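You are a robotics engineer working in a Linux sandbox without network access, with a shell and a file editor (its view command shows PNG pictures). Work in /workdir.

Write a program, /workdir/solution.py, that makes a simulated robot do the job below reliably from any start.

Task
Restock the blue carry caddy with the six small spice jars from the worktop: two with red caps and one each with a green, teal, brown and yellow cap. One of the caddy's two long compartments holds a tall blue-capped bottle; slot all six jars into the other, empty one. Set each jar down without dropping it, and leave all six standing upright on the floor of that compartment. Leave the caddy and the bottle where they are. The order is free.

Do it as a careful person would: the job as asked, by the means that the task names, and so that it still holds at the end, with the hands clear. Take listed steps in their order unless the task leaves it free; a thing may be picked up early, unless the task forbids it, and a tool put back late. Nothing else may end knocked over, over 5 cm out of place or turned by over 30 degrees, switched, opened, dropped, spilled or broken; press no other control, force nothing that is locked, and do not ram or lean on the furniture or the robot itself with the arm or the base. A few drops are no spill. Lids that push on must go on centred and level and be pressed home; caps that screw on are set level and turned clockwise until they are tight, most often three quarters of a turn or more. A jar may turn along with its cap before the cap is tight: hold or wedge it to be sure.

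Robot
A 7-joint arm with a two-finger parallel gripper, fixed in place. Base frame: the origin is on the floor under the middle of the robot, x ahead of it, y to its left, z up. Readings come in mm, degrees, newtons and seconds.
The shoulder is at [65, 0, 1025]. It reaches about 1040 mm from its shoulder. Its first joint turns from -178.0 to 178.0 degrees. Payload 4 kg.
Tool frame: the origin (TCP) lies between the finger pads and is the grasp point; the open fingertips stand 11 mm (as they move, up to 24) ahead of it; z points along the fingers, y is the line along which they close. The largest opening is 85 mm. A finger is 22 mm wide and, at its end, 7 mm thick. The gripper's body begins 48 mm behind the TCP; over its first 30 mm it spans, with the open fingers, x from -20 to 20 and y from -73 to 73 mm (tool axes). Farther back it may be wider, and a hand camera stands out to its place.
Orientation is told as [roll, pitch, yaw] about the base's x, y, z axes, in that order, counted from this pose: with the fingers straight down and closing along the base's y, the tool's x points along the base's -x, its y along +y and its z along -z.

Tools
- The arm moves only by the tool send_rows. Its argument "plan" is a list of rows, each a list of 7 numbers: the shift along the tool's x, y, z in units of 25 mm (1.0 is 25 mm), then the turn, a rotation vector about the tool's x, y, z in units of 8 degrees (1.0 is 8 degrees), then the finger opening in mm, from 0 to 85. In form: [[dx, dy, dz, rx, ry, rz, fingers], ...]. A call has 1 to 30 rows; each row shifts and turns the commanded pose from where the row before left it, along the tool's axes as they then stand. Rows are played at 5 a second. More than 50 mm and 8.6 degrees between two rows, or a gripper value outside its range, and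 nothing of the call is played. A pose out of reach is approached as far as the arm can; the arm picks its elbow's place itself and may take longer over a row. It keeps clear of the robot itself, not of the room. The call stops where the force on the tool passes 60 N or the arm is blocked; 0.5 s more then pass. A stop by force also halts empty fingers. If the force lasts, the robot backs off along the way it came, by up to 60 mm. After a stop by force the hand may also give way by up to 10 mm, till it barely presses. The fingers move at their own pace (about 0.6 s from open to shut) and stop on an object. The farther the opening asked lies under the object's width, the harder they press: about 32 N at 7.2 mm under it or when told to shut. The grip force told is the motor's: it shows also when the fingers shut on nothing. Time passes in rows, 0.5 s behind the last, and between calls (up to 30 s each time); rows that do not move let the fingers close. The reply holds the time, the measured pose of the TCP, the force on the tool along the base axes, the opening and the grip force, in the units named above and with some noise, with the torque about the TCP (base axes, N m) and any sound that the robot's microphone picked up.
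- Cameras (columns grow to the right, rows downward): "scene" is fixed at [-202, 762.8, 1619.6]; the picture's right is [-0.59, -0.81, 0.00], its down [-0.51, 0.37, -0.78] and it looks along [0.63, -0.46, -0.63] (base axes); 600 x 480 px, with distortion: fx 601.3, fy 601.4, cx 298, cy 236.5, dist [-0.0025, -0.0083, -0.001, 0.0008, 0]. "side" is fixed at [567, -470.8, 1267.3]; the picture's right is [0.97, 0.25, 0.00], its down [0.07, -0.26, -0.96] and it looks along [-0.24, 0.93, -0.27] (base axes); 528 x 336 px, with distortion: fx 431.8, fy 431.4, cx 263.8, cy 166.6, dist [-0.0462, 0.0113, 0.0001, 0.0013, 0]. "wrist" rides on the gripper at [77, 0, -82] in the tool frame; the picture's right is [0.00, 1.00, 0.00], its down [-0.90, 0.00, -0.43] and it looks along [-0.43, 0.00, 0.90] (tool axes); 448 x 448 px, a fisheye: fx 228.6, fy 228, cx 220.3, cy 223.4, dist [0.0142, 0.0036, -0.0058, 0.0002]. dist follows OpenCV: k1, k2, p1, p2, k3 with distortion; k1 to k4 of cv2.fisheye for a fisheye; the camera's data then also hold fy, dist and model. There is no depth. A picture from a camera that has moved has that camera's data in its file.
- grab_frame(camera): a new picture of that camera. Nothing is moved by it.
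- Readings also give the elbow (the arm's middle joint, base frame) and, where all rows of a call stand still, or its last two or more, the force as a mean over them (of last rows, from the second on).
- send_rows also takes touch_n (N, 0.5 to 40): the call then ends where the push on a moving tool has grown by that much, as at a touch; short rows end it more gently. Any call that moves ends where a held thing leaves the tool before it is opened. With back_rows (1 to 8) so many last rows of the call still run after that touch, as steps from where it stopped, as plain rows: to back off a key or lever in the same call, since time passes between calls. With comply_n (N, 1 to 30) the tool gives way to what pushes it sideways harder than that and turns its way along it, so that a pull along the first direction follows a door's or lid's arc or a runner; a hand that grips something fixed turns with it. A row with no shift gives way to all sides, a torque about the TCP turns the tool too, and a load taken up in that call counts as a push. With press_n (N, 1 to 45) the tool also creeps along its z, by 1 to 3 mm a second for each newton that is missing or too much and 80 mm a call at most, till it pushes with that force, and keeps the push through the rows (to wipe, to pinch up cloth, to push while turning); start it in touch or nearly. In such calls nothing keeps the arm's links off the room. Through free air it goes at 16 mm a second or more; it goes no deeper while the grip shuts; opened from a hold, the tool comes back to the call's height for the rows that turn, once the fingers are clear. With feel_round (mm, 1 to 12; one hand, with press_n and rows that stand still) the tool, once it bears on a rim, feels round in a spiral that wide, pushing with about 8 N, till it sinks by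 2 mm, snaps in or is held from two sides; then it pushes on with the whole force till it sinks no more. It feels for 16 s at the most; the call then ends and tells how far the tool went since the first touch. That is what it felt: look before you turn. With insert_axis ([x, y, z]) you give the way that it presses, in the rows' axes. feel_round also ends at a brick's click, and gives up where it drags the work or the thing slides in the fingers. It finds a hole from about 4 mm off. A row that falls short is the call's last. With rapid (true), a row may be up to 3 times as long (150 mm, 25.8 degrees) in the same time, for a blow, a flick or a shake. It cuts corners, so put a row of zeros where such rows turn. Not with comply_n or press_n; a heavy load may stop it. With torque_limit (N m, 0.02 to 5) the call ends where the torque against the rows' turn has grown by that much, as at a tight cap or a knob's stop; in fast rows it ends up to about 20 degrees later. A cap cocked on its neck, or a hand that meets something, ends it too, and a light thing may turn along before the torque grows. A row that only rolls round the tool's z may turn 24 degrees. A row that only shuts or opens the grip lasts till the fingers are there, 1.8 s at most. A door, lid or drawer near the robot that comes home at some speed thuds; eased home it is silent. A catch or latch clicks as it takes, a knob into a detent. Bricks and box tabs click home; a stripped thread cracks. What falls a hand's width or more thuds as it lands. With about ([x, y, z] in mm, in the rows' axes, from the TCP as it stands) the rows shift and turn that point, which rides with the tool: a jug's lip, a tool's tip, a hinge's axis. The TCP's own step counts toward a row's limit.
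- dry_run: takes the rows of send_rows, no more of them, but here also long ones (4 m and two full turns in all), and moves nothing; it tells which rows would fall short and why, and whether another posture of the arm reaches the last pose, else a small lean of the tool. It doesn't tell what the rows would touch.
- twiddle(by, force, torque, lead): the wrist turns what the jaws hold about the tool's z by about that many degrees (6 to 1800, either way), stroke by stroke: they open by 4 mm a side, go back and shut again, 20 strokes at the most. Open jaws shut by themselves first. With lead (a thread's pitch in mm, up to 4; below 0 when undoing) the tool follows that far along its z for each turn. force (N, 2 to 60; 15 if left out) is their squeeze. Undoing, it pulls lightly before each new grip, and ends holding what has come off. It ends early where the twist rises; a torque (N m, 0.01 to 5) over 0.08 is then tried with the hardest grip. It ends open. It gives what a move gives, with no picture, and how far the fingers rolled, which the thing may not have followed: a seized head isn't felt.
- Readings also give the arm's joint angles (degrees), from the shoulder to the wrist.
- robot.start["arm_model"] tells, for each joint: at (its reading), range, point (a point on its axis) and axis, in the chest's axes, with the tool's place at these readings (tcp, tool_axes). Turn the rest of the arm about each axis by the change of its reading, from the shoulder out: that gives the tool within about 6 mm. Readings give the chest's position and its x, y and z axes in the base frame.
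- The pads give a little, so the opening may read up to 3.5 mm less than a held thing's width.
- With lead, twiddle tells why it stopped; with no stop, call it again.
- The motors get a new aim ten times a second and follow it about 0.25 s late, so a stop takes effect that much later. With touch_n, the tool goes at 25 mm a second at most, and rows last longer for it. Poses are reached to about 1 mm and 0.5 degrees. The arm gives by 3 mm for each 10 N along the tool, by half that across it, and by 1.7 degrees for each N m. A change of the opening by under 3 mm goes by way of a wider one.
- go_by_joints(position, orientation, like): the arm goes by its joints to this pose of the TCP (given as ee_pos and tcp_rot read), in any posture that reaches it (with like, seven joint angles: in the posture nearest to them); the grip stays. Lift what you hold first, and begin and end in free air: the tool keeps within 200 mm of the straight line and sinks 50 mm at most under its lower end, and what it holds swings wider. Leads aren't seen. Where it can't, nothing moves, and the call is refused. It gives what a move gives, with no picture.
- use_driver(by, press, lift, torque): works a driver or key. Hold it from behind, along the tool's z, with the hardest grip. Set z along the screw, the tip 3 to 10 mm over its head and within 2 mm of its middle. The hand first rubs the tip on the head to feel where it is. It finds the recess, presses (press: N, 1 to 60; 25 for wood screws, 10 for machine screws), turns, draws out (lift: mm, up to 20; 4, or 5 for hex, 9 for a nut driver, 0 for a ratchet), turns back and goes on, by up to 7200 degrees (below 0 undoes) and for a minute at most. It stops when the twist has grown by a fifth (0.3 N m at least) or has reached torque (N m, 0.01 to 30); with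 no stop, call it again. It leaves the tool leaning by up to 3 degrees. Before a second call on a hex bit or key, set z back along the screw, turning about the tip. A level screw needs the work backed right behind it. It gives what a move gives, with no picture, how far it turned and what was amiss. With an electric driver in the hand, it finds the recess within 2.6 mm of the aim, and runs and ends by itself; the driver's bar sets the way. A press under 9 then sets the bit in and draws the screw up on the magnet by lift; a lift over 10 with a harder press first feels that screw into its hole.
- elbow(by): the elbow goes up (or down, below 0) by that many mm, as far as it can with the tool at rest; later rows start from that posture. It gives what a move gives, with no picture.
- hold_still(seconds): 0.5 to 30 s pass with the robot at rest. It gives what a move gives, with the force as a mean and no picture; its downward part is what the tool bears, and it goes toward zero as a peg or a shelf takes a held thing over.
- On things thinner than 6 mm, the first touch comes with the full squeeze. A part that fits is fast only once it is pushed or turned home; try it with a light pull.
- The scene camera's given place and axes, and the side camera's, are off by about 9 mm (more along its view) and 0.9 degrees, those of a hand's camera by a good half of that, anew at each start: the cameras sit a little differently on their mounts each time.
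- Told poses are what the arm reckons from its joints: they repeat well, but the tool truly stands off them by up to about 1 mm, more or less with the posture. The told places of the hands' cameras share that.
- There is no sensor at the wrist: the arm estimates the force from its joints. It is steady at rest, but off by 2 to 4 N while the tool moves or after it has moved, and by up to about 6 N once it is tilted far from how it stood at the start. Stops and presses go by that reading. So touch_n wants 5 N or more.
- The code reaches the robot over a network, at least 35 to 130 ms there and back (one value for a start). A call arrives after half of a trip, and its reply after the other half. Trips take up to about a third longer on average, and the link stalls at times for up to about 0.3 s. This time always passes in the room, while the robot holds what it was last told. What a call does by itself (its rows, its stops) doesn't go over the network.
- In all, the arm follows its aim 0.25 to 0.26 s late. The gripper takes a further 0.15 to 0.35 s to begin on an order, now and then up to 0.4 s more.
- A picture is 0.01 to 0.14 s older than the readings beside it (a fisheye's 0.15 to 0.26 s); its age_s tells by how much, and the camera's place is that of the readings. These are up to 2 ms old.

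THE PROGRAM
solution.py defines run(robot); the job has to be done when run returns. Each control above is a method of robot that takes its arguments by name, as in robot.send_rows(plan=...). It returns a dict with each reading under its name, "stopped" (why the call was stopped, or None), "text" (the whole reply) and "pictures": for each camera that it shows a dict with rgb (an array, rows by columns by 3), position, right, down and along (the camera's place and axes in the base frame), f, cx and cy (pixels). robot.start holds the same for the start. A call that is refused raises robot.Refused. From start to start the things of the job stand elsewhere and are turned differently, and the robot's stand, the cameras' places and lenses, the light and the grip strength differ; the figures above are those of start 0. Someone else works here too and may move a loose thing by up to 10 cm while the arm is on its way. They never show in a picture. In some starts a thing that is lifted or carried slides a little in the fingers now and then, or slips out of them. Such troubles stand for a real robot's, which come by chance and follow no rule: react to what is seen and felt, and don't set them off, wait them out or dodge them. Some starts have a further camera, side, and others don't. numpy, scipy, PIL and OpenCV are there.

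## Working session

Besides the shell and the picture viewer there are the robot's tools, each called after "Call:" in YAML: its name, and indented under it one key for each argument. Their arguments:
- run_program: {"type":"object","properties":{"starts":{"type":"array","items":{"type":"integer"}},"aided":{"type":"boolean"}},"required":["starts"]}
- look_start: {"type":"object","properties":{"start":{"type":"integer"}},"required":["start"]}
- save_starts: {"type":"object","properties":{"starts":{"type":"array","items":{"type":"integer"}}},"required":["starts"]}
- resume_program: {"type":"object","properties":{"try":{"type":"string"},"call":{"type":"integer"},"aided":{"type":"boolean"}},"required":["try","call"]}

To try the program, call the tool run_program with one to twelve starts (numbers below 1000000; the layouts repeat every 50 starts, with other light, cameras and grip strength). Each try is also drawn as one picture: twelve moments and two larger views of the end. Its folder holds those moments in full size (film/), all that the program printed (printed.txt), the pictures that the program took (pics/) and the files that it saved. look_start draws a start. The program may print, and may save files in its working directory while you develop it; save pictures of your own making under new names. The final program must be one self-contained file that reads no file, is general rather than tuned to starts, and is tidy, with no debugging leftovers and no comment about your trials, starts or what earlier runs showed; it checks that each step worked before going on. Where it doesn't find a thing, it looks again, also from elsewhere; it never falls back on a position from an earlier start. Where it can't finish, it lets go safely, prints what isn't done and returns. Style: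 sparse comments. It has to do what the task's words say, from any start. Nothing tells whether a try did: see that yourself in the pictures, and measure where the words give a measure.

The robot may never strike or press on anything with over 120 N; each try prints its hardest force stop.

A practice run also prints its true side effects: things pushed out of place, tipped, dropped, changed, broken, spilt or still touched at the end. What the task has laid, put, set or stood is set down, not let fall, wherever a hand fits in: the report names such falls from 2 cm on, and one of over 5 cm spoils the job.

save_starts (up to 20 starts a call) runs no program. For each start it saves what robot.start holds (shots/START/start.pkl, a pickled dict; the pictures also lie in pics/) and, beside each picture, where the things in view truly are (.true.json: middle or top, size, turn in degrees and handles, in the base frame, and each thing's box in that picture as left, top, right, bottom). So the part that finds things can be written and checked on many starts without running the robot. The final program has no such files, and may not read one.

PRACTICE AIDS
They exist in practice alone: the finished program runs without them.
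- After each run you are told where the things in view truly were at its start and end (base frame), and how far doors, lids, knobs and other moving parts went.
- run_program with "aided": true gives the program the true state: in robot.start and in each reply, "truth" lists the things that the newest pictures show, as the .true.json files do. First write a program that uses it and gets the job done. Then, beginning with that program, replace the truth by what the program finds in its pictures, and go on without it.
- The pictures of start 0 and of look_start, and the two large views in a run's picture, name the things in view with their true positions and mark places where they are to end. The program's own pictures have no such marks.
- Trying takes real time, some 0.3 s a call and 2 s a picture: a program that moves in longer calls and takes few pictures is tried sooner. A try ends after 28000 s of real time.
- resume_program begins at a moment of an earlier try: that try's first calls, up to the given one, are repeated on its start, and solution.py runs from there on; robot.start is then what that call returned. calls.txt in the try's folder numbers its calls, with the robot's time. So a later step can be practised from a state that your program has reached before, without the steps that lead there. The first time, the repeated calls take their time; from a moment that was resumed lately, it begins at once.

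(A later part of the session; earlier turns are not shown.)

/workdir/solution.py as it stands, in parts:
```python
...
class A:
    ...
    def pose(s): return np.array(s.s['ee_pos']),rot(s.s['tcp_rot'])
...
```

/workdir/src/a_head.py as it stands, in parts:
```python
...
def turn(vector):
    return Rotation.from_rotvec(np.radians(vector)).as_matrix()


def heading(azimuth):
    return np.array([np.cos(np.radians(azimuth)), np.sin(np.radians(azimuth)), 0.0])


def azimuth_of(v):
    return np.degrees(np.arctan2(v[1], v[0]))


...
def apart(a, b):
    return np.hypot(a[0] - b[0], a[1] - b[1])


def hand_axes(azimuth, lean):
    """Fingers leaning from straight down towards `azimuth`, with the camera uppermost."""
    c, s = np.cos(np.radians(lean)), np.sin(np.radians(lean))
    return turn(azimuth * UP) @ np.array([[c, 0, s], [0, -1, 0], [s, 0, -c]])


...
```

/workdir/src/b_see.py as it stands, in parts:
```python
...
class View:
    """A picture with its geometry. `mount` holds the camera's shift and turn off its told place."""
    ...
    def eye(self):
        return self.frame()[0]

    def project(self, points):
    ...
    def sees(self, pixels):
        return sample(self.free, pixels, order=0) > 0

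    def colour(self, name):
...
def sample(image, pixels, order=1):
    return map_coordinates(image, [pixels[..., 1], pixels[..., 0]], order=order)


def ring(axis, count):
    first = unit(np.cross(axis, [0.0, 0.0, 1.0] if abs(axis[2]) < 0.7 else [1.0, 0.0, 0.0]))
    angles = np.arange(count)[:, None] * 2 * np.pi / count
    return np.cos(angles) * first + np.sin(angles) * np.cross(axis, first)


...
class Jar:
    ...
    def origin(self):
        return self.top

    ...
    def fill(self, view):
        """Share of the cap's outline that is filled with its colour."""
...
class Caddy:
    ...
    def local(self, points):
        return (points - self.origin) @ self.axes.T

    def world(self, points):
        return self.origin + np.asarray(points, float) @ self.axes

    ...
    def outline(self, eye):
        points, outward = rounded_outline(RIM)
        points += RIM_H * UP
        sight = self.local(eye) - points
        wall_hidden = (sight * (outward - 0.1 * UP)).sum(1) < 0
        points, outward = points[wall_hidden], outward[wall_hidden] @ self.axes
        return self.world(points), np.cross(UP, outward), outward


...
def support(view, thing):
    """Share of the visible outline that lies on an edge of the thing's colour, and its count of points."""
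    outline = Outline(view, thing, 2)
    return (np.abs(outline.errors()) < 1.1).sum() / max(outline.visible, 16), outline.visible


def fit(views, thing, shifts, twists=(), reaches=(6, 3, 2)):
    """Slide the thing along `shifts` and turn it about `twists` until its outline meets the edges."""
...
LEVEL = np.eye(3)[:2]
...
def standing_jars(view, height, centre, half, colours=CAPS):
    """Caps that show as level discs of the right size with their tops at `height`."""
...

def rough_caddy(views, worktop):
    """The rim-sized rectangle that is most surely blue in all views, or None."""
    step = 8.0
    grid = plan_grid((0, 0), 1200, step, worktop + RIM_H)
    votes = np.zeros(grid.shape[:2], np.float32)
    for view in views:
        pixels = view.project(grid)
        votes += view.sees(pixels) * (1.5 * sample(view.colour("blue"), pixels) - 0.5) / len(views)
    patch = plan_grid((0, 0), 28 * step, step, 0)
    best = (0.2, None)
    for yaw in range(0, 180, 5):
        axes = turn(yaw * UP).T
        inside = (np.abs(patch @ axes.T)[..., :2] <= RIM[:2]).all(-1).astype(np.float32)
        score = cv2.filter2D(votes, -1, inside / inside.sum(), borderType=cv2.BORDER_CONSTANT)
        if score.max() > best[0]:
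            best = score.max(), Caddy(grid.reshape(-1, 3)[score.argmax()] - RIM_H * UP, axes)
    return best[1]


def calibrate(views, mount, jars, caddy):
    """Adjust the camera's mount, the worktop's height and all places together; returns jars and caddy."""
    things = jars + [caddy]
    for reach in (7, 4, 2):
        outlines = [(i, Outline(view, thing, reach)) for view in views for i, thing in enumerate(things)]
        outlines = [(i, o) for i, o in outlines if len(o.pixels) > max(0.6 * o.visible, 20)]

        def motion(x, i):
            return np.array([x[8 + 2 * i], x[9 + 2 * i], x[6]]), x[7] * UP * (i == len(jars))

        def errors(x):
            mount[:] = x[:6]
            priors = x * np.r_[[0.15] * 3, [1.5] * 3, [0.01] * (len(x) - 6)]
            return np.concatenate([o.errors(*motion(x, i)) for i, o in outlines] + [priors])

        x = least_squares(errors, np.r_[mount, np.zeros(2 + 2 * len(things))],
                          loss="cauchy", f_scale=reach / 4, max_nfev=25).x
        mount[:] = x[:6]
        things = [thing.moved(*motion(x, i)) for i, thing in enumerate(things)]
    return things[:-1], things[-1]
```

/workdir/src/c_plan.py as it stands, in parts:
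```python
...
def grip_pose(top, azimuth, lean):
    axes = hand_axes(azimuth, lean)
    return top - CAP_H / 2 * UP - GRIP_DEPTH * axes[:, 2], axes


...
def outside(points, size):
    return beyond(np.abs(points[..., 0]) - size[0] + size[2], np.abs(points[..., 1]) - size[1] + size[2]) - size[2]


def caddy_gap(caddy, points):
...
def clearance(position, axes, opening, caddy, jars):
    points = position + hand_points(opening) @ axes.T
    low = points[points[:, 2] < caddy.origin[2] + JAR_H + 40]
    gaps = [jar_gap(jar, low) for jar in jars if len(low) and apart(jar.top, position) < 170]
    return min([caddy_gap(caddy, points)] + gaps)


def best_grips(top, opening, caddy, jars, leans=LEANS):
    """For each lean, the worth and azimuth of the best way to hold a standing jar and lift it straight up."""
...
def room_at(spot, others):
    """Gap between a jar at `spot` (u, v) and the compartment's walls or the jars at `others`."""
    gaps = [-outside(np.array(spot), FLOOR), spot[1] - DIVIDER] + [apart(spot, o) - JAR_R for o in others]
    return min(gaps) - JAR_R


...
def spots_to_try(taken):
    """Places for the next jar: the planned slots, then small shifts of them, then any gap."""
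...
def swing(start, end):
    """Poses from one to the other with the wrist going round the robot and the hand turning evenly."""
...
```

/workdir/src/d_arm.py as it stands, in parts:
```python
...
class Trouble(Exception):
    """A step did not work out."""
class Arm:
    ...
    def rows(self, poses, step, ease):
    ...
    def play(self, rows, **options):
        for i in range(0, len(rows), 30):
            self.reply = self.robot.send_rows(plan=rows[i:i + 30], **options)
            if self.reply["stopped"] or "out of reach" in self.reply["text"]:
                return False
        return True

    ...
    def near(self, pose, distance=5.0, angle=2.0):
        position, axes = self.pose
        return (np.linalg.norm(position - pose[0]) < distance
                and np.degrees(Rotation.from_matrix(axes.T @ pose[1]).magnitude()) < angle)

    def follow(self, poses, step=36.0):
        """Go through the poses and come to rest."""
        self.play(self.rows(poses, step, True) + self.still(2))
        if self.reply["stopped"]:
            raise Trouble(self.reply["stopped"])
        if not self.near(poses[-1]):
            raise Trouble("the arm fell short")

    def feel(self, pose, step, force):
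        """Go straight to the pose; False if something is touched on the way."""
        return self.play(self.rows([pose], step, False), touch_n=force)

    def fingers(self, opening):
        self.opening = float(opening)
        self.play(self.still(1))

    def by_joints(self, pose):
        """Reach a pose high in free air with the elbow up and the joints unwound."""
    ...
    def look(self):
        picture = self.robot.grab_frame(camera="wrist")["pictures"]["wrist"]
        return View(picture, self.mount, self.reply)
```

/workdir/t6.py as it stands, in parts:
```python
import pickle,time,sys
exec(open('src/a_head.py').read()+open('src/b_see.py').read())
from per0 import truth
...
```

```bash
cd /workdir; python3 - <<'E'
s=open('src/b_see.py').read()
s=s.replace('''        points, outward = points[wall_hidden], outward[wall_hidden] @ self.axes
''','''        share = -points[:, 1] / (sight[:, 1] + 1e-9)
        behind_handle = (share > 0) & (share < 1) & (points[:, 2] + share * sight[:, 2] < HANDLE_H + 10)
        shown = wall_hidden & ~behind_handle
        points, outward = points[shown], outward[shown] @ self.axes
''')
s=s.replace('''def rough_caddy(''','''def confirmed(view, jar):
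    """Whether a close view shows a cap here, at the distance that its size calls for."""
    if jar.support < 0.6 or jar.fill(view) < 0.5:
        return False
    freed = fit([view], jar, np.eye(3), reaches=(3,))
    return np.linalg.norm(freed.top - jar.top) < 0.07 * np.linalg.norm(view.eye - jar.top)


def agreed_jars(views, sightings, colours):
    """The best places for these colours that several views agree on."""
    ranked = []
    for jar in sightings:
        same = [j for j in sightings if j.colour == jar.colour and apart(j.top, jar.top) < 22]
        if len(same) > 1:
            shown = sum(support(view, jar)[1] > 40 for view in views)
            worth = sum(j.support - 0.5 for j in same) / max(shown, len(same), 3)
            ranked.append((worth, Jar(jar.colour, np.mean([j.top for j in same], 0))))
    jars = []
    for worth, jar in sorted(ranked, key=lambda pair: -pair[0]):
        if (worth > 0.17 and apart(jar.top, BASE) < 900 and all(apart(jar.top, j.top) > 35 for j in jars)
                and sum(j.colour == jar.colour for j in jars) < colours[jar.colour]):
            jars.append(jar)
    return jars


def rough_caddy(''')
s=s.replace('''def calibrate(''','''def face_empty_side(caddy, views):
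    """Turn the caddy's frame so that v points away from the bottle, whose glass shows grey amid the blue."""
    spots = np.array([[u, v, z] for u in range(-120, 121, 8) for v in range(35, 90, 8) for z in (130, 170)])
    glass = []
    for side in (1, -1):
        points = caddy.world(spots * [1, side, 1])
        grey = []
        for view in views:
            pixels = view.project(points)
            sight = points - view.eye
            at_rim = caddy.local(view.eye + sight * ((caddy.origin[2] + RIM_H - view.eye[2]) / sight[:, 2])[:, None])
            valid = view.sees(pixels) & (outside(at_rim, RIM) < -15) & (at_rim[:, 1] * side > 0)
            grey.extend(1 - sample(view.colour("blue"), pixels)[valid])
        glass.append(np.sum(grey) / (len(grey) + 50))
    u, v, _ = caddy.axes
    v = v if glass[0] < glass[1] else -v
    return Caddy(caddy.origin, np.array([u if u @ (caddy.origin - BASE) > 0 else -u, v, UP]), caddy.support)


def calibrate(''')
open('src/b_see.py','w').write(s)
E
cat > src/e_job.py <<'E'
# ---------------------------------------------------------------- the job

class Job:
    def __init__(self, robot):
        self.robot, self.arm = robot, Arm(robot)
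        self.worktop = USUAL_WORKTOP
        self.caddy = None
        self.loose, self.placed = [], []

    def lookout(self, azimuth, twist=0, lean=10, radius=480, height=300):
        position = BASE * [1, 1, 0] + radius * heading(azimuth) + (self.worktop + height) * UP
        return position, hand_axes(azimuth + twist, lean)

    def over_caddy(self, centre, twist=0):
        radius = np.clip(apart(centre, BASE) - 20, 530, 610)
        return self.lookout(azimuth_of(centre - BASE), twist, 25 + abs(twist) / 6, radius, 335)

    def travel(self, pose, load=None):
        """Swing to a pose above the things, arching over whatever is in the way."""
        arm = self.arm
        path = swing(arm.pose, pose)
        for arch in (0, 25, 50, 80, 120):
            arched = [(p + arch * min(1, (i + 1) / 2, (len(path) - 1 - i) / 2) * UP, a) for i, (p, a) in enumerate(path)]
            if self.caddy is None or all(self.room(step, load) > 10 for step in arched[:-1]):
                break
        try:
            arm.follow(arched, 30.0 if arm.holding else 42.0)
        except Trouble:
            if arm.reply["stopped"]:
                raise
            print("the arm is wound up; going by joints")
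            self.unwind()
            arm.follow(swing(arm.pose, pose), 30.0)

    def unwind(self):
        position, axes = self.arm.pose
        self.arm.play(self.arm.rows([(np.r_[position[:2], max(position[2], self.worktop + 300)], axes)], 36.0, True))
        lean = np.degrees(np.arccos(-axes[2, 2])) if self.arm.holding else 15
        self.arm.by_joints(self.lookout(np.clip(azimuth_of(position - BASE), 30, 60), 0, lean, 440 + 4 * lean, 320))

    def room(self, pose, load):
        position, axes = pose
        gap = clearance(position, axes, RELEASE if load else WIDE, self.caddy, self.loose + self.placed)
        if load:
            foot = position + axes @ load.top - JAR_H * (axes @ load.axis) + JAR_R * ring(UP, 12)
            gap = min(gap, caddy_gap(self.caddy, foot))
        return gap

    def view_from(self, pose):
        self.travel(pose)
        return self.arm.look()

    def survey(self):
        """Find the caddy and the jars, and calibrate the hand camera on them."""
        arm = self.arm
        scene = View(self.robot.start["pictures"]["scene"])
        guess = rough_caddy([scene], self.worktop)
        self.unwind()
        views = [arm.look()]
        for azimuth in (0, 70, -45, -90):
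            guess = rough_caddy(views, self.worktop) or guess
            if guess:
                break
            views.append(self.view_from(self.lookout(azimuth, height=330)))
        if guess is None:
            raise Trouble("the caddy was not found")
        above = [self.view_from(self.over_caddy(guess.origin, -35))]
        guess = rough_caddy(above + views, self.worktop) or guess
        above.append(self.view_from(self.over_caddy(guess.origin, 35)))
        caddy = rough_caddy(above, self.worktop)
        if caddy is None:
            raise Trouble("the caddy was not found")
        caddy = face_empty_side(fit(above, caddy, LEVEL, UP, (12, 6, 3)), above)
        views += above

        def sight(view):
            return standing_jars(view, self.worktop + JAR_H, view.eye, 450)

        sightings = [jar for view in views for jar in sight(view)]
        best = [jar.top for jar in sightings if jar.support > 0.85 and apart(jar.top, BASE) < 900]
        middle = azimuth_of((np.mean(best, 0) if best else caddy.world([0, 350, 0])) - BASE)
        lookouts = [(-8, 75, 30, 490), (8, -60, 25, 500), (12, 0, 8, 500), (-12, 0, 25, 570), (25, 0, 20, 540),
                    (-35, 0, 10, 480), (-70, 0, 10, 480)]
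        for i, (off, twist, lean, radius) in enumerate(lookouts):
            views.append(self.view_from(self.lookout(min(middle + off, 85), twist, lean, radius, 290)))
            sightings += sight(views[-1])
            jars = agreed_jars(views, sightings, CAPS)
            if i >= 2 and len(jars) == sum(CAPS.values()):
                break
        self.loose, self.caddy = calibrate(views, arm.mount, jars, caddy)
        self.worktop = self.caddy.origin[2]
        print(f"found {len(self.loose)} jars and the caddy at {self.caddy.origin.round()}")

    def track(self, view, jar):
        """Update a standing jar's place from a view; False if it does not show there or nearby."""
        found = fit([view], jar, LEVEL)
        if not confirmed(view, found):
            others = [j for j in self.loose + self.placed if j is not jar]
            nearby = [j for j in standing_jars(view, jar.top[2], jar.top, 140, [jar.colour])
                      if all(apart(j.top, o.top) > 30 for o in others) and j.support > 0.75 and confirmed(view, j)]
            if not nearby:
                return False
            found = max(nearby, key=lambda j: j.support)
        jar.top = found.top
        return True

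    def choose(self):
        """The next jar, its place in the caddy and the hand's lean."""
        taken = [tuple(self.caddy.local(jar.top)[:2]) for jar in self.placed]
        best = None
        picks = [best_grips(jar.top, WIDE, self.caddy, [j for j in self.loose + self.placed if j is not jar])
                 for jar in self.loose]
        for spot in spots_to_try(taken):
            puts = best_grips(self.caddy.world([*spot, FLOOR_H + JAR_H]), RELEASE, self.caddy, self.placed)
            for jar, pick in zip(self.loose, picks):
                for lean in pick.keys() & puts.keys():
                    worth = min(pick[lean][0], puts[lean][0])
                    score = worth + 0.1 * puts[lean][0] + 0.005 * apart(jar.top, BASE) - 0.01 * lean
                    if best is None or score > best[0]:
                        best = score, worth, jar, spot, lean
            if best and best[1] > 4:
                break
        if best is None:
            raise Trouble("no jar can be both gripped and set down")
        return best[2:]

    def pick(self, jar, lean):
        arm = self.arm
        for _ in range(4):
            others = [j for j in self.loose + self.placed if j is not jar]
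            grips = best_grips(jar.top, WIDE, self.caddy, others, [lean])
            if not grips:
                raise Trouble("no room to grip the jar")
            azimuth = grips[lean][1]
            position, axes = grip_pose(jar.top, azimuth, lean)
            arm.opening = WIDE
            view = self.view_from((position + CARRY * UP, axes))
            planned = jar.top
            if not self.track(view, jar):
                raise Trouble(f"the {jar.colour} jar is not in sight")
            for other in others:
                if apart(other.top, jar.top) < 220 and support(view, other)[1] > 36:
                    self.track(view, other)
            position, axes = grip_pose(jar.top, azimuth, lean)
            if apart(planned, jar.top) < 15 and clearance(position, axes, WIDE, self.caddy, others) > 2:
                break
        arm.follow([(position + 45 * UP, axes)])
        planned = jar.top
        if not self.track(arm.look(), jar) or apart(planned, jar.top) > 10:
            raise Trouble(f"the {jar.colour} jar has moved")
        position, axes = grip_pose(jar.top, azimuth, lean)
        arm.play(arm.rows([(position + 35 * UP, axes)], 10.0, False))
        if not arm.feel((position, axes), 5.0, 9.0) and not arm.near((position, axes), 3):
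            raise Trouble("the fingers met something")
        arm.fingers(0)
        if abs(arm.reply["opening"] - 2 * CAP_R) > 4:
            raise Trouble("the grip missed the cap")
        position, axes = arm.pose
        load = Jar(jar.colour, (jar.top - position) @ axes, UP @ axes)
        self.loose.remove(jar)
        self.in_hand(arm.look(), load)
        arm.follow([(position + CARRY * UP, axes)], 25.0)
        return load

    def in_hand(self, view, load):
        position, axes = self.arm.pose
        jar = Jar(load.colour, position + axes @ load.top, axes @ load.axis)
        seen = fit([view], jar, axes.T[[0, 2]], axes[:, 1], (10, 5, 3, 2))
        print("  in hand", (seen.top - jar.top).round(1), seen.axis.round(2), round(seen.support, 2), self.arm.reply["opening"])
        return seen

    def put(self, load, spot, lean):
        arm = self.arm
        self.in_hand(arm.look(), load)
        top = self.caddy.world([*spot, FLOOR_H + JAR_H])
        azimuth = best_grips(top, RELEASE, self.caddy, self.placed, [lean])[lean][1]
        axes = hand_axes(azimuth, lean)
        self.travel((top - axes @ load.top + (CARRY - FLOOR_H) * UP, axes), load)
        view = arm.look()
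        self.in_hand(view, load)
        caddy = fit([view], self.caddy, LEVEL, UP)
        print("  caddy", self.caddy.local(caddy.world([*spot, 0])).round(1), spot, round(caddy.support, 2), support(view, caddy))
        position = top - axes @ load.top
        if not arm.feel((position + 30 * UP, axes), 5.0, 9.0):
            raise Trouble("the jar met something")
        touched = not arm.feel((position - 10 * UP, axes), 2.5, 6.0)
        print("  touch", touched, (arm.pose[0] - position).round(1), arm.reply["wrist_force"])
        self.in_hand(arm.look(), load)
        arm.fingers(RELEASE)
        arm.follow([(arm.pose[0] + (CARRY - FLOOR_H) * UP, axes)])
        jar = Jar(load.colour, top)
        self.placed.append(jar)
        print("  stands", self.track(arm.look(), jar), self.caddy.local(jar.top).round(1))

    def work(self):
        self.survey()
        while self.loose:
            jar, spot, lean = self.choose()
            print(jar.colour, jar.top.round(1), spot, lean)
            self.put(self.pick(jar, lean), spot, lean)
        self.view_from(self.over_caddy(self.caddy.origin))


def run(robot):
    job = Job(robot)
    try:
        job.work()
    except Trouble as trouble:
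        print("not done:", trouble)
        job.arm.look()
E
cat > src/dev_tail.py <<'E'


_run = run


class _Rec:
    def __init__(self, robot):
        self.r, self.start, self.Refused, self.log = robot, robot.start, robot.Refused, [("start", {}, robot.start)]

    def __getattr__(self, name):
        def call(**kw):
            out = getattr(self.r, name)(**kw)
            self.log.append((name, kw, out))
            if name != "grab_frame":
                odd = [l for l in out["text"].split("\n") if l.split(":")[0] not in out and not l.startswith("joints allow")]
                if odd:
                    print("   #", len(self.log) - 1, name, out["ee_pos"], out["opening"], [o[:150] for o in odd])
            return out
        return call


def run(robot):
    import pickle, traceback
    rec = _Rec(robot)
    try:
        _run(rec)
    except Exception:
        print("CRASH", traceback.format_exc())
    pickle.dump(rec.log, open("log.pkl", "wb"))
E
cat > build.sh <<'E'
#!/bin/sh
cd /workdir; cat src/[a-e]_*.py > core.py
if [ "$1" = final ]; then cp core.py solution.py; else cat core.py src/dev_tail.py > solution.py; fi
python3 -m py_compile solution.py
E
chmod +x build.sh; ./build.sh
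cat > t8.py <<'E'
from core import *
import core
rng=np.random.default_rng(0)
C=[Caddy(np.array(c,float),turn(45*UP).T) for c in ([721,198,910],[580,198,910],[650,128,910])]
def score(S):
    g=[]
    for c in C:
        J=[]
        for i,s in enumerate(S):
            top=c.world([*s,107]);b=best_grips(top,RELEASE,c,J,range(0,50,5))
            w=sorted([v[0] for v in b.values()]+[-5,-5]);g+=[.7*w[-1]+.3*w[-2],min(room_at(s,S[:i]),10.5)];J.append(Jar('red',top))
    return -np.log(np.exp(-np.array(g)).sum()),np.round(g[::2],1)
import time,sys
S=[[(124,50),(66,54),(10,60),(-90,38),(-46,76),(-127,75)],[(124,50),(62,52),(0,42),(-88,38),(-52,78),(-128,74)]][int(sys.argv[1])]
s,g=score(S);t=time.time();print(s,g)
while time.time()-t<240:
    N=list(S);i=rng.integers(6);N[i]=(int(N[i][0]+rng.integers(-4,5)),int(N[i][1]+rng.integers(-3,4)))
    q,h=score(N)
    if q>s:S,s,g=N,q,h
print(S,s,g,[round(room_at(x,[y for y in S if y!=x]),1) for x in S])
E
export OMP_NUM_THREADS=1; python3 t8.py 0 & python3 t8.py 1; wait
```

```text
6.5097856465762645 [ 9.5 10.2 10.1 10.2  8.5 10.1 10.2 10.2 10.1 10.1  9.9  9.1 10.2 10.2
 10.1 10.2 10.  10.1]
[(121, 48), (60, 54), (-1, 38), (-88, 38), (-51, 77), (-126, 76)] 6.570013070306932 [ 9.7 10.2 10.1 10.2  8.9  9.9 10.2 10.2 10.1 10.1 10.   9.6 10.2 10.2
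 10.1 10.2 10.   9.5] [np.float64(17.5), np.float64(18.3), 10.5, 10.5, np.float64(10.8), np.float64(10.7)]
5.337148166196589 [ 9.5 10.   9.6 10.2  6.3  9.9 10.2 10.   9.5 10.1  6.7  9.3 10.2  9.9
  9.6 10.2  8.4  9.9]
[(124, 48), (62, 49), (9, 57), (-91, 37), (-41, 75), (-128, 78)] 6.32077182382753 [ 9.6 10.1 10.2 10.2  8.6  9.8 10.2 10.2 10.2 10.1  8.8 10.  10.2 10.2
 10.1 10.2  8.9  9.8] [np.float64(14.5), np.float64(10.6), np.float64(10.1), 9.5, np.float64(10.1), np.float64(10.5)]
```

```bash
cd /workdir; sed -i 's/^SLOTS = .*/SLOTS = [(121, 48), (60, 54), (-1, 38), (-88, 38), (-51, 77), (-126, 76)]/' src/a_head.py; ./build.sh
```

```text
(no output)
```

Call:
run_program:
  starts: [13]
  aided: true

```text
start 13: the program ran to its end; ended at 228 s after 124 calls; force stops 0; side effects: none; picture: runs/006_start13/film.png
truly, at the start (base frame, mm): spice jar middle [551.0, 282.0, 960.0], turned -60.0 degrees; spice jar middle [488.0, 400.0, 960.0], turned 60.0 degrees; spice jar middle [372.0, 620.0, 960.0], turned 83.0 degrees; spice jar middle [491.0, 509.0, 960.0], turned 152.0 degrees; spice jar middle [258.0, 605.0, 960.0], turned -159.0 degrees; spice jar middle [327.0, 499.0, 960.0], turned 128.0 degrees; lid middle [551.0, 282.0, 1004.0], turned -60.0 degrees; carry caddy middle [721.0, 198.0, 1015.0], turned 45.0 degrees; lid middle [763.0, 157.0, 1141.0], turned -45.0 degrees; vinegar bottle middle [763.0, 157.0, 1030.0], turned -45.0 degrees; lid middle [488.0, 400.0, 1004.0], turned 60.0 degrees; grind nut of the pepper mill middle [641.0, 430.0, 941.0], turned to 135.0 degrees (shut 0.0, open 270.0); lid middle [491.0, 509.0, 1004.0], turned 152.0 degrees; head of the pepper mill middle [665.0, 453.0, 941.0], turned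 to -0.0 degrees (shut 0.0, open 360.0); lid middle [327.0, 499.0, 1004.0], turned 128.0 degrees
truly, at the end (base frame, mm): spice jar middle [629.0, 217.0, 964.0], turned -77.0 degrees; spice jar middle [631.0, 163.0, 964.0], turned -27.0 degrees; spice jar middle [772.0, 319.0, 964.0], turned 35.0 degrees; spice jar middle [724.0, 281.0, 964.0], turned 103.0 degrees; spice jar middle [693.0, 224.0, 964.0], turned 96.0 degrees; spice jar middle [578.0, 164.0, 964.0], turned 84.0 degrees; lid middle [763.0, 157.0, 1141.0], turned -45.0 degrees; lid middle [631.0, 163.0, 1008.0], turned -27.0 degrees; lid middle [629.0, 217.0, 1008.0], turned -77.0 degrees; lid middle [578.0, 164.0, 1008.0], turned 84.0 degrees; lid middle [693.0, 224.0, 1008.0], turned 96.0 degrees; vinegar bottle middle [763.0, 157.0, 1030.0], turned -45.0 degrees; lid middle [724.0, 281.0, 1008.0], turned 103.0 degrees; carry caddy middle [721.0, 198.0, 1015.0], turned 45.0 degrees; lid middle [772.0, 319.0, 1008.0], turned 35.0 degrees; grind nut of the pepper mill middle [641.0, 430.0, 941.0], turned to 135.0 degrees (shut 0.0, open 270.0)
truly, parts that move: grind nut of the pepper mill turns from 0 (shut) to 270 (open) degrees: 135 at the start, 135 to 135 on the way, 135 at the end; head of the pepper mill turns from 0 (shut) to 360 (open) degrees: -0 at the start, -0 to -0 on the way, -0 at the end; base unit drawer slides from 0 (shut) to 475 (open) mm: 0 at the start, 0 to 0 on the way, 0 at the end
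[ 370.8  618.5 1011.8] (121, 48) 40
  in hand [0.8 0.7 0.9] [0.15 0.13 0.98] 0.96 38.9
  in hand [0.4 0.4 1.1] [0.16 0.14 0.98] 1.0 38.9
  in hand [-0.6  0.1  2.5] [-0.14  0.01  0.99] 0.68 38.9
  caddy [121.3  47.2   0. ] (121, 48) 0.88 (np.float64(0.8771929824561403), 57)
  touch True [-0.1  1.   0.3] [-0.6, -1.1, 0.7]
  in hand [ 0.3 -0.   0.6] [ 0.17 -0.03  0.99] 1.0 38.9
  stands True [121.   48.4 107. ]
brown [ 490.2  509.  1011.8] (60, 54) 30
  in hand [ 0.8  0.9 -0.9] [0.16 0.19 0.97] 0.81 38.3
  in hand [ 0.7  0.8 -1.3] [0.18 0.21 0.96] 0.67 38.3
  in hand [0.3 0.  3.2] [0.   0.01 1.  ] 0.64 38.3
  caddy [59.9 53.4  0. ] (60, 54) 0.92 (np.float64(0.9156626506024096), 83)
  touch True [0.1 1.2 0.1] [-0.9, -0.3, 1.7]
  in hand [ 0.5  0.  -0.5] [0.21 0.   0.98] 0.58 38.3
  stands True [ 60.5  56.1 107. ]
yellow [ 257.5  603.1 1011.8] (-1, 38) 35
  in hand [0.2 0.5 1.7] [0.   0.01 1.  ] 0.7 38.9
  in hand [0.1 0.3 2.5] [-0.02 -0.07  1.  ] 0.54 38.9
  in hand [ 0.  -0.1  5.7] [-0.14  0.08  0.99] 0.37 38.9
  caddy [-0.6 37.2  0. ] (-1, 38) 0.78 (np.float64(0.7831325301204819), 83)
  touch True [0.  0.2 0.2] [0.1, -1.2, 2.2]
  in hand [ 1.6 -1.   4.6] [ 0.31 -0.2   0.93] 0.16 38.9
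  stands True [ -1.9  38.3 107. ]
green [ 487.8  399.1 1011.8] (-88, 38) 35
  in hand [0.8 0.8 0.3] [0.19 0.18 0.97] 0.96 38.9
  in hand [0.5 0.5 0.3] [0.13 0.12 0.98] 0.96 38.9
  in hand [-0.1  0.   1.9] [-0.   -0.01  1.  ] 0.81 38.9
  caddy [-88.2  37.9   0. ] (-88, 38) 0.92 (np.float64(0.9204545454545454), 88)
  touch True [-0.6  0.1 -0.3] [0.2, 1.1, 1.5]
  in hand [ 0.4 -0.4 -1.2] [ 0.25 -0.24  0.94] 0.37 38.9
  stands True [-88.8  38.8 107. ]
red [ 549.9  282.  1011.8] (-51, 77) 25
  in hand [ 6.6 -5.2 10.1] [ 0.35 -0.27  0.9 ] 0.42 38.3
  in hand [ 3.7 -2.9  4. ] [ 0.34 -0.27  0.9 ] 0.83 38.3
  in hand [ 6.5 -8.7 15.4] [ 0.27 -0.36  0.89] 0.35 38.3
  caddy [-51.9  76.7   0. ] (-51, 77) 0.82 (np.float64(0.8172043010752689), 93)
  touch True [-0.6  0.5 -0.3] [0.3, -0.8, 1.7]
  in hand [ 3.4 -4.7  6.1] [ 0.26 -0.35  0.9 ] 0.54 38.3
  stands True [-52.1  78.7 107. ]
red [ 326.6  497.8 1011.8] (-126, 76) 5
  in hand [0.2 0.4 2.9] [-0.06 -0.11  0.99] 0.77 38.9
  in hand [0.2 0.5 1.3] [-0.03 -0.05  1.  ] 0.8 38.9
  in hand [0.4 0.1 2.3] [-0.07 -0.02  1.  ] 0.8 38.9
  caddy [-127.1   76.1    0. ] (-126, 76) 0.89 (np.float64(0.8939393939393939), 66)
  touch True [-0.1  0.3  0.1] [0.4, 0.8, 1.4]
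  in hand [0.4 0.1 2.9] [-0.09 -0.03  1.  ] 0.5 38.9
  stands False [-126.   76.  107.]
```

```bash
cd /workdir; head -12 runs/006_start13/printed.txt | cut -c1-300; cat > dv.py <<'E'
from core import *
import pickle
def loadlog(run): return pickle.load(open(f'/workdir/runs/{run}/log.pkl','rb'))
def views(log,mount=None):
    out=[];last=log[0][2]
    for i,(n,kw,o) in enumerate(log):
        if n=='grab_frame':
            if kw['camera']=='wrist':
                v=View(o['pictures']['wrist'],mount,last);v.reply=last;v.i=i;v.truth=o.get('truth');out.append(v)
        else: last=o
    return out
def sheet(ims,cols,name='v/a.png'):
    ims=list(ims)
    while len(ims)%cols: ims.append(np.zeros_like(ims[0]))
    cv2.imwrite(name,np.vstack([np.hstack(ims[i:i+cols]) for i in range(0,len(ims),cols)]))
def img(v,s=1.,crop=None,label=True):
    im=v.picture['rgb'][:,:,::-1]
    if crop: im=im[crop[1]:crop[3],crop[0]:crop[2]]
    im=cv2.resize(im,None,fx=s,fy=s,interpolation=cv2.INTER_CUBIC if s>1 else cv2.INTER_AREA).copy()
    if label: cv2.putText(im,str(v.i),(3,16),0,.6,(0,0,255),2)
    return im
def truemount(log):
    V=views(log,np.zeros(6))[:6];m=V[0].mount
    T={}
    for v in V:
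        for x in v.truth or []:
            if 'centre' in x: T[(x['name'],*x['centre'])]=x
    S=[j for v in V for j in standing_jars(v,1013,v.eye,450)]
    js=agreed_jars(V,S,CAPS);c=fit(V[1:3],rough_caddy(V[1:3],910),LEVEL,UP,(12,6,3))
    js,c=calibrate(V,m,js,face_empty_side(c,V[1:3]))
    return m,js,c
E
cat > t9.py <<'E'
from dv import *
log=loadlog('006_start13');m,js,c=truemount(log);V=views(log,m)
H=[v for v in V if v.reply['opening']<42]
ims=[]
for v in H[2::4]+H[3::4]:
    im=img(v,2.2,(130,170,310,400))
    cs,_=cv2.findContours(v.free,cv2.RETR_LIST,cv2.CHAIN_APPROX_NONE)
    for k in cs:
        for p in k[::3,0]: cv2.circle(im,tuple(((p-[130,170]+.5)*2.2).astype(int).tolist()),0,(255,0,255),-1)
    ims.append(im)
sheet(ims,4)
sheet([img(v,1.5) for v in V[-2:]],2,'v/b.png')
E
python3 t9.py
```

```text
found 6 jars and the caddy at [721. 198. 909.]
teal [ 370.8  618.5 1011.8] (121, 48) 40
  in hand [0.8 0.7 0.9] [0.15 0.13 0.98] 0.96 38.9
  in hand [0.4 0.4 1.1] [0.16 0.14 0.98] 1.0 38.9
  in hand [-0.6  0.1  2.5] [-0.14  0.01  0.99] 0.68 38.9
  caddy [121.3  47.2   0. ] (121, 48) 0.88 (np.float64(0.8771929824561403), 57)
  touch True [-0.1  1.   0.3] [-0.6, -1.1, 0.7]
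  in hand [ 0.3 -0.   0.6] [ 0.17 -0.03  0.99] 1.0 38.9
  stands True [121.   48.4 107. ]
brown [ 490.2  509.  1011.8] (60, 54) 30
  in hand [ 0.8  0.9 -0.9] [0.16 0.19 0.97] 0.81 38.3
  in hand [ 0.7  0.8 -1.3] [0.18 0.21 0.96] 0.67 38.3
```

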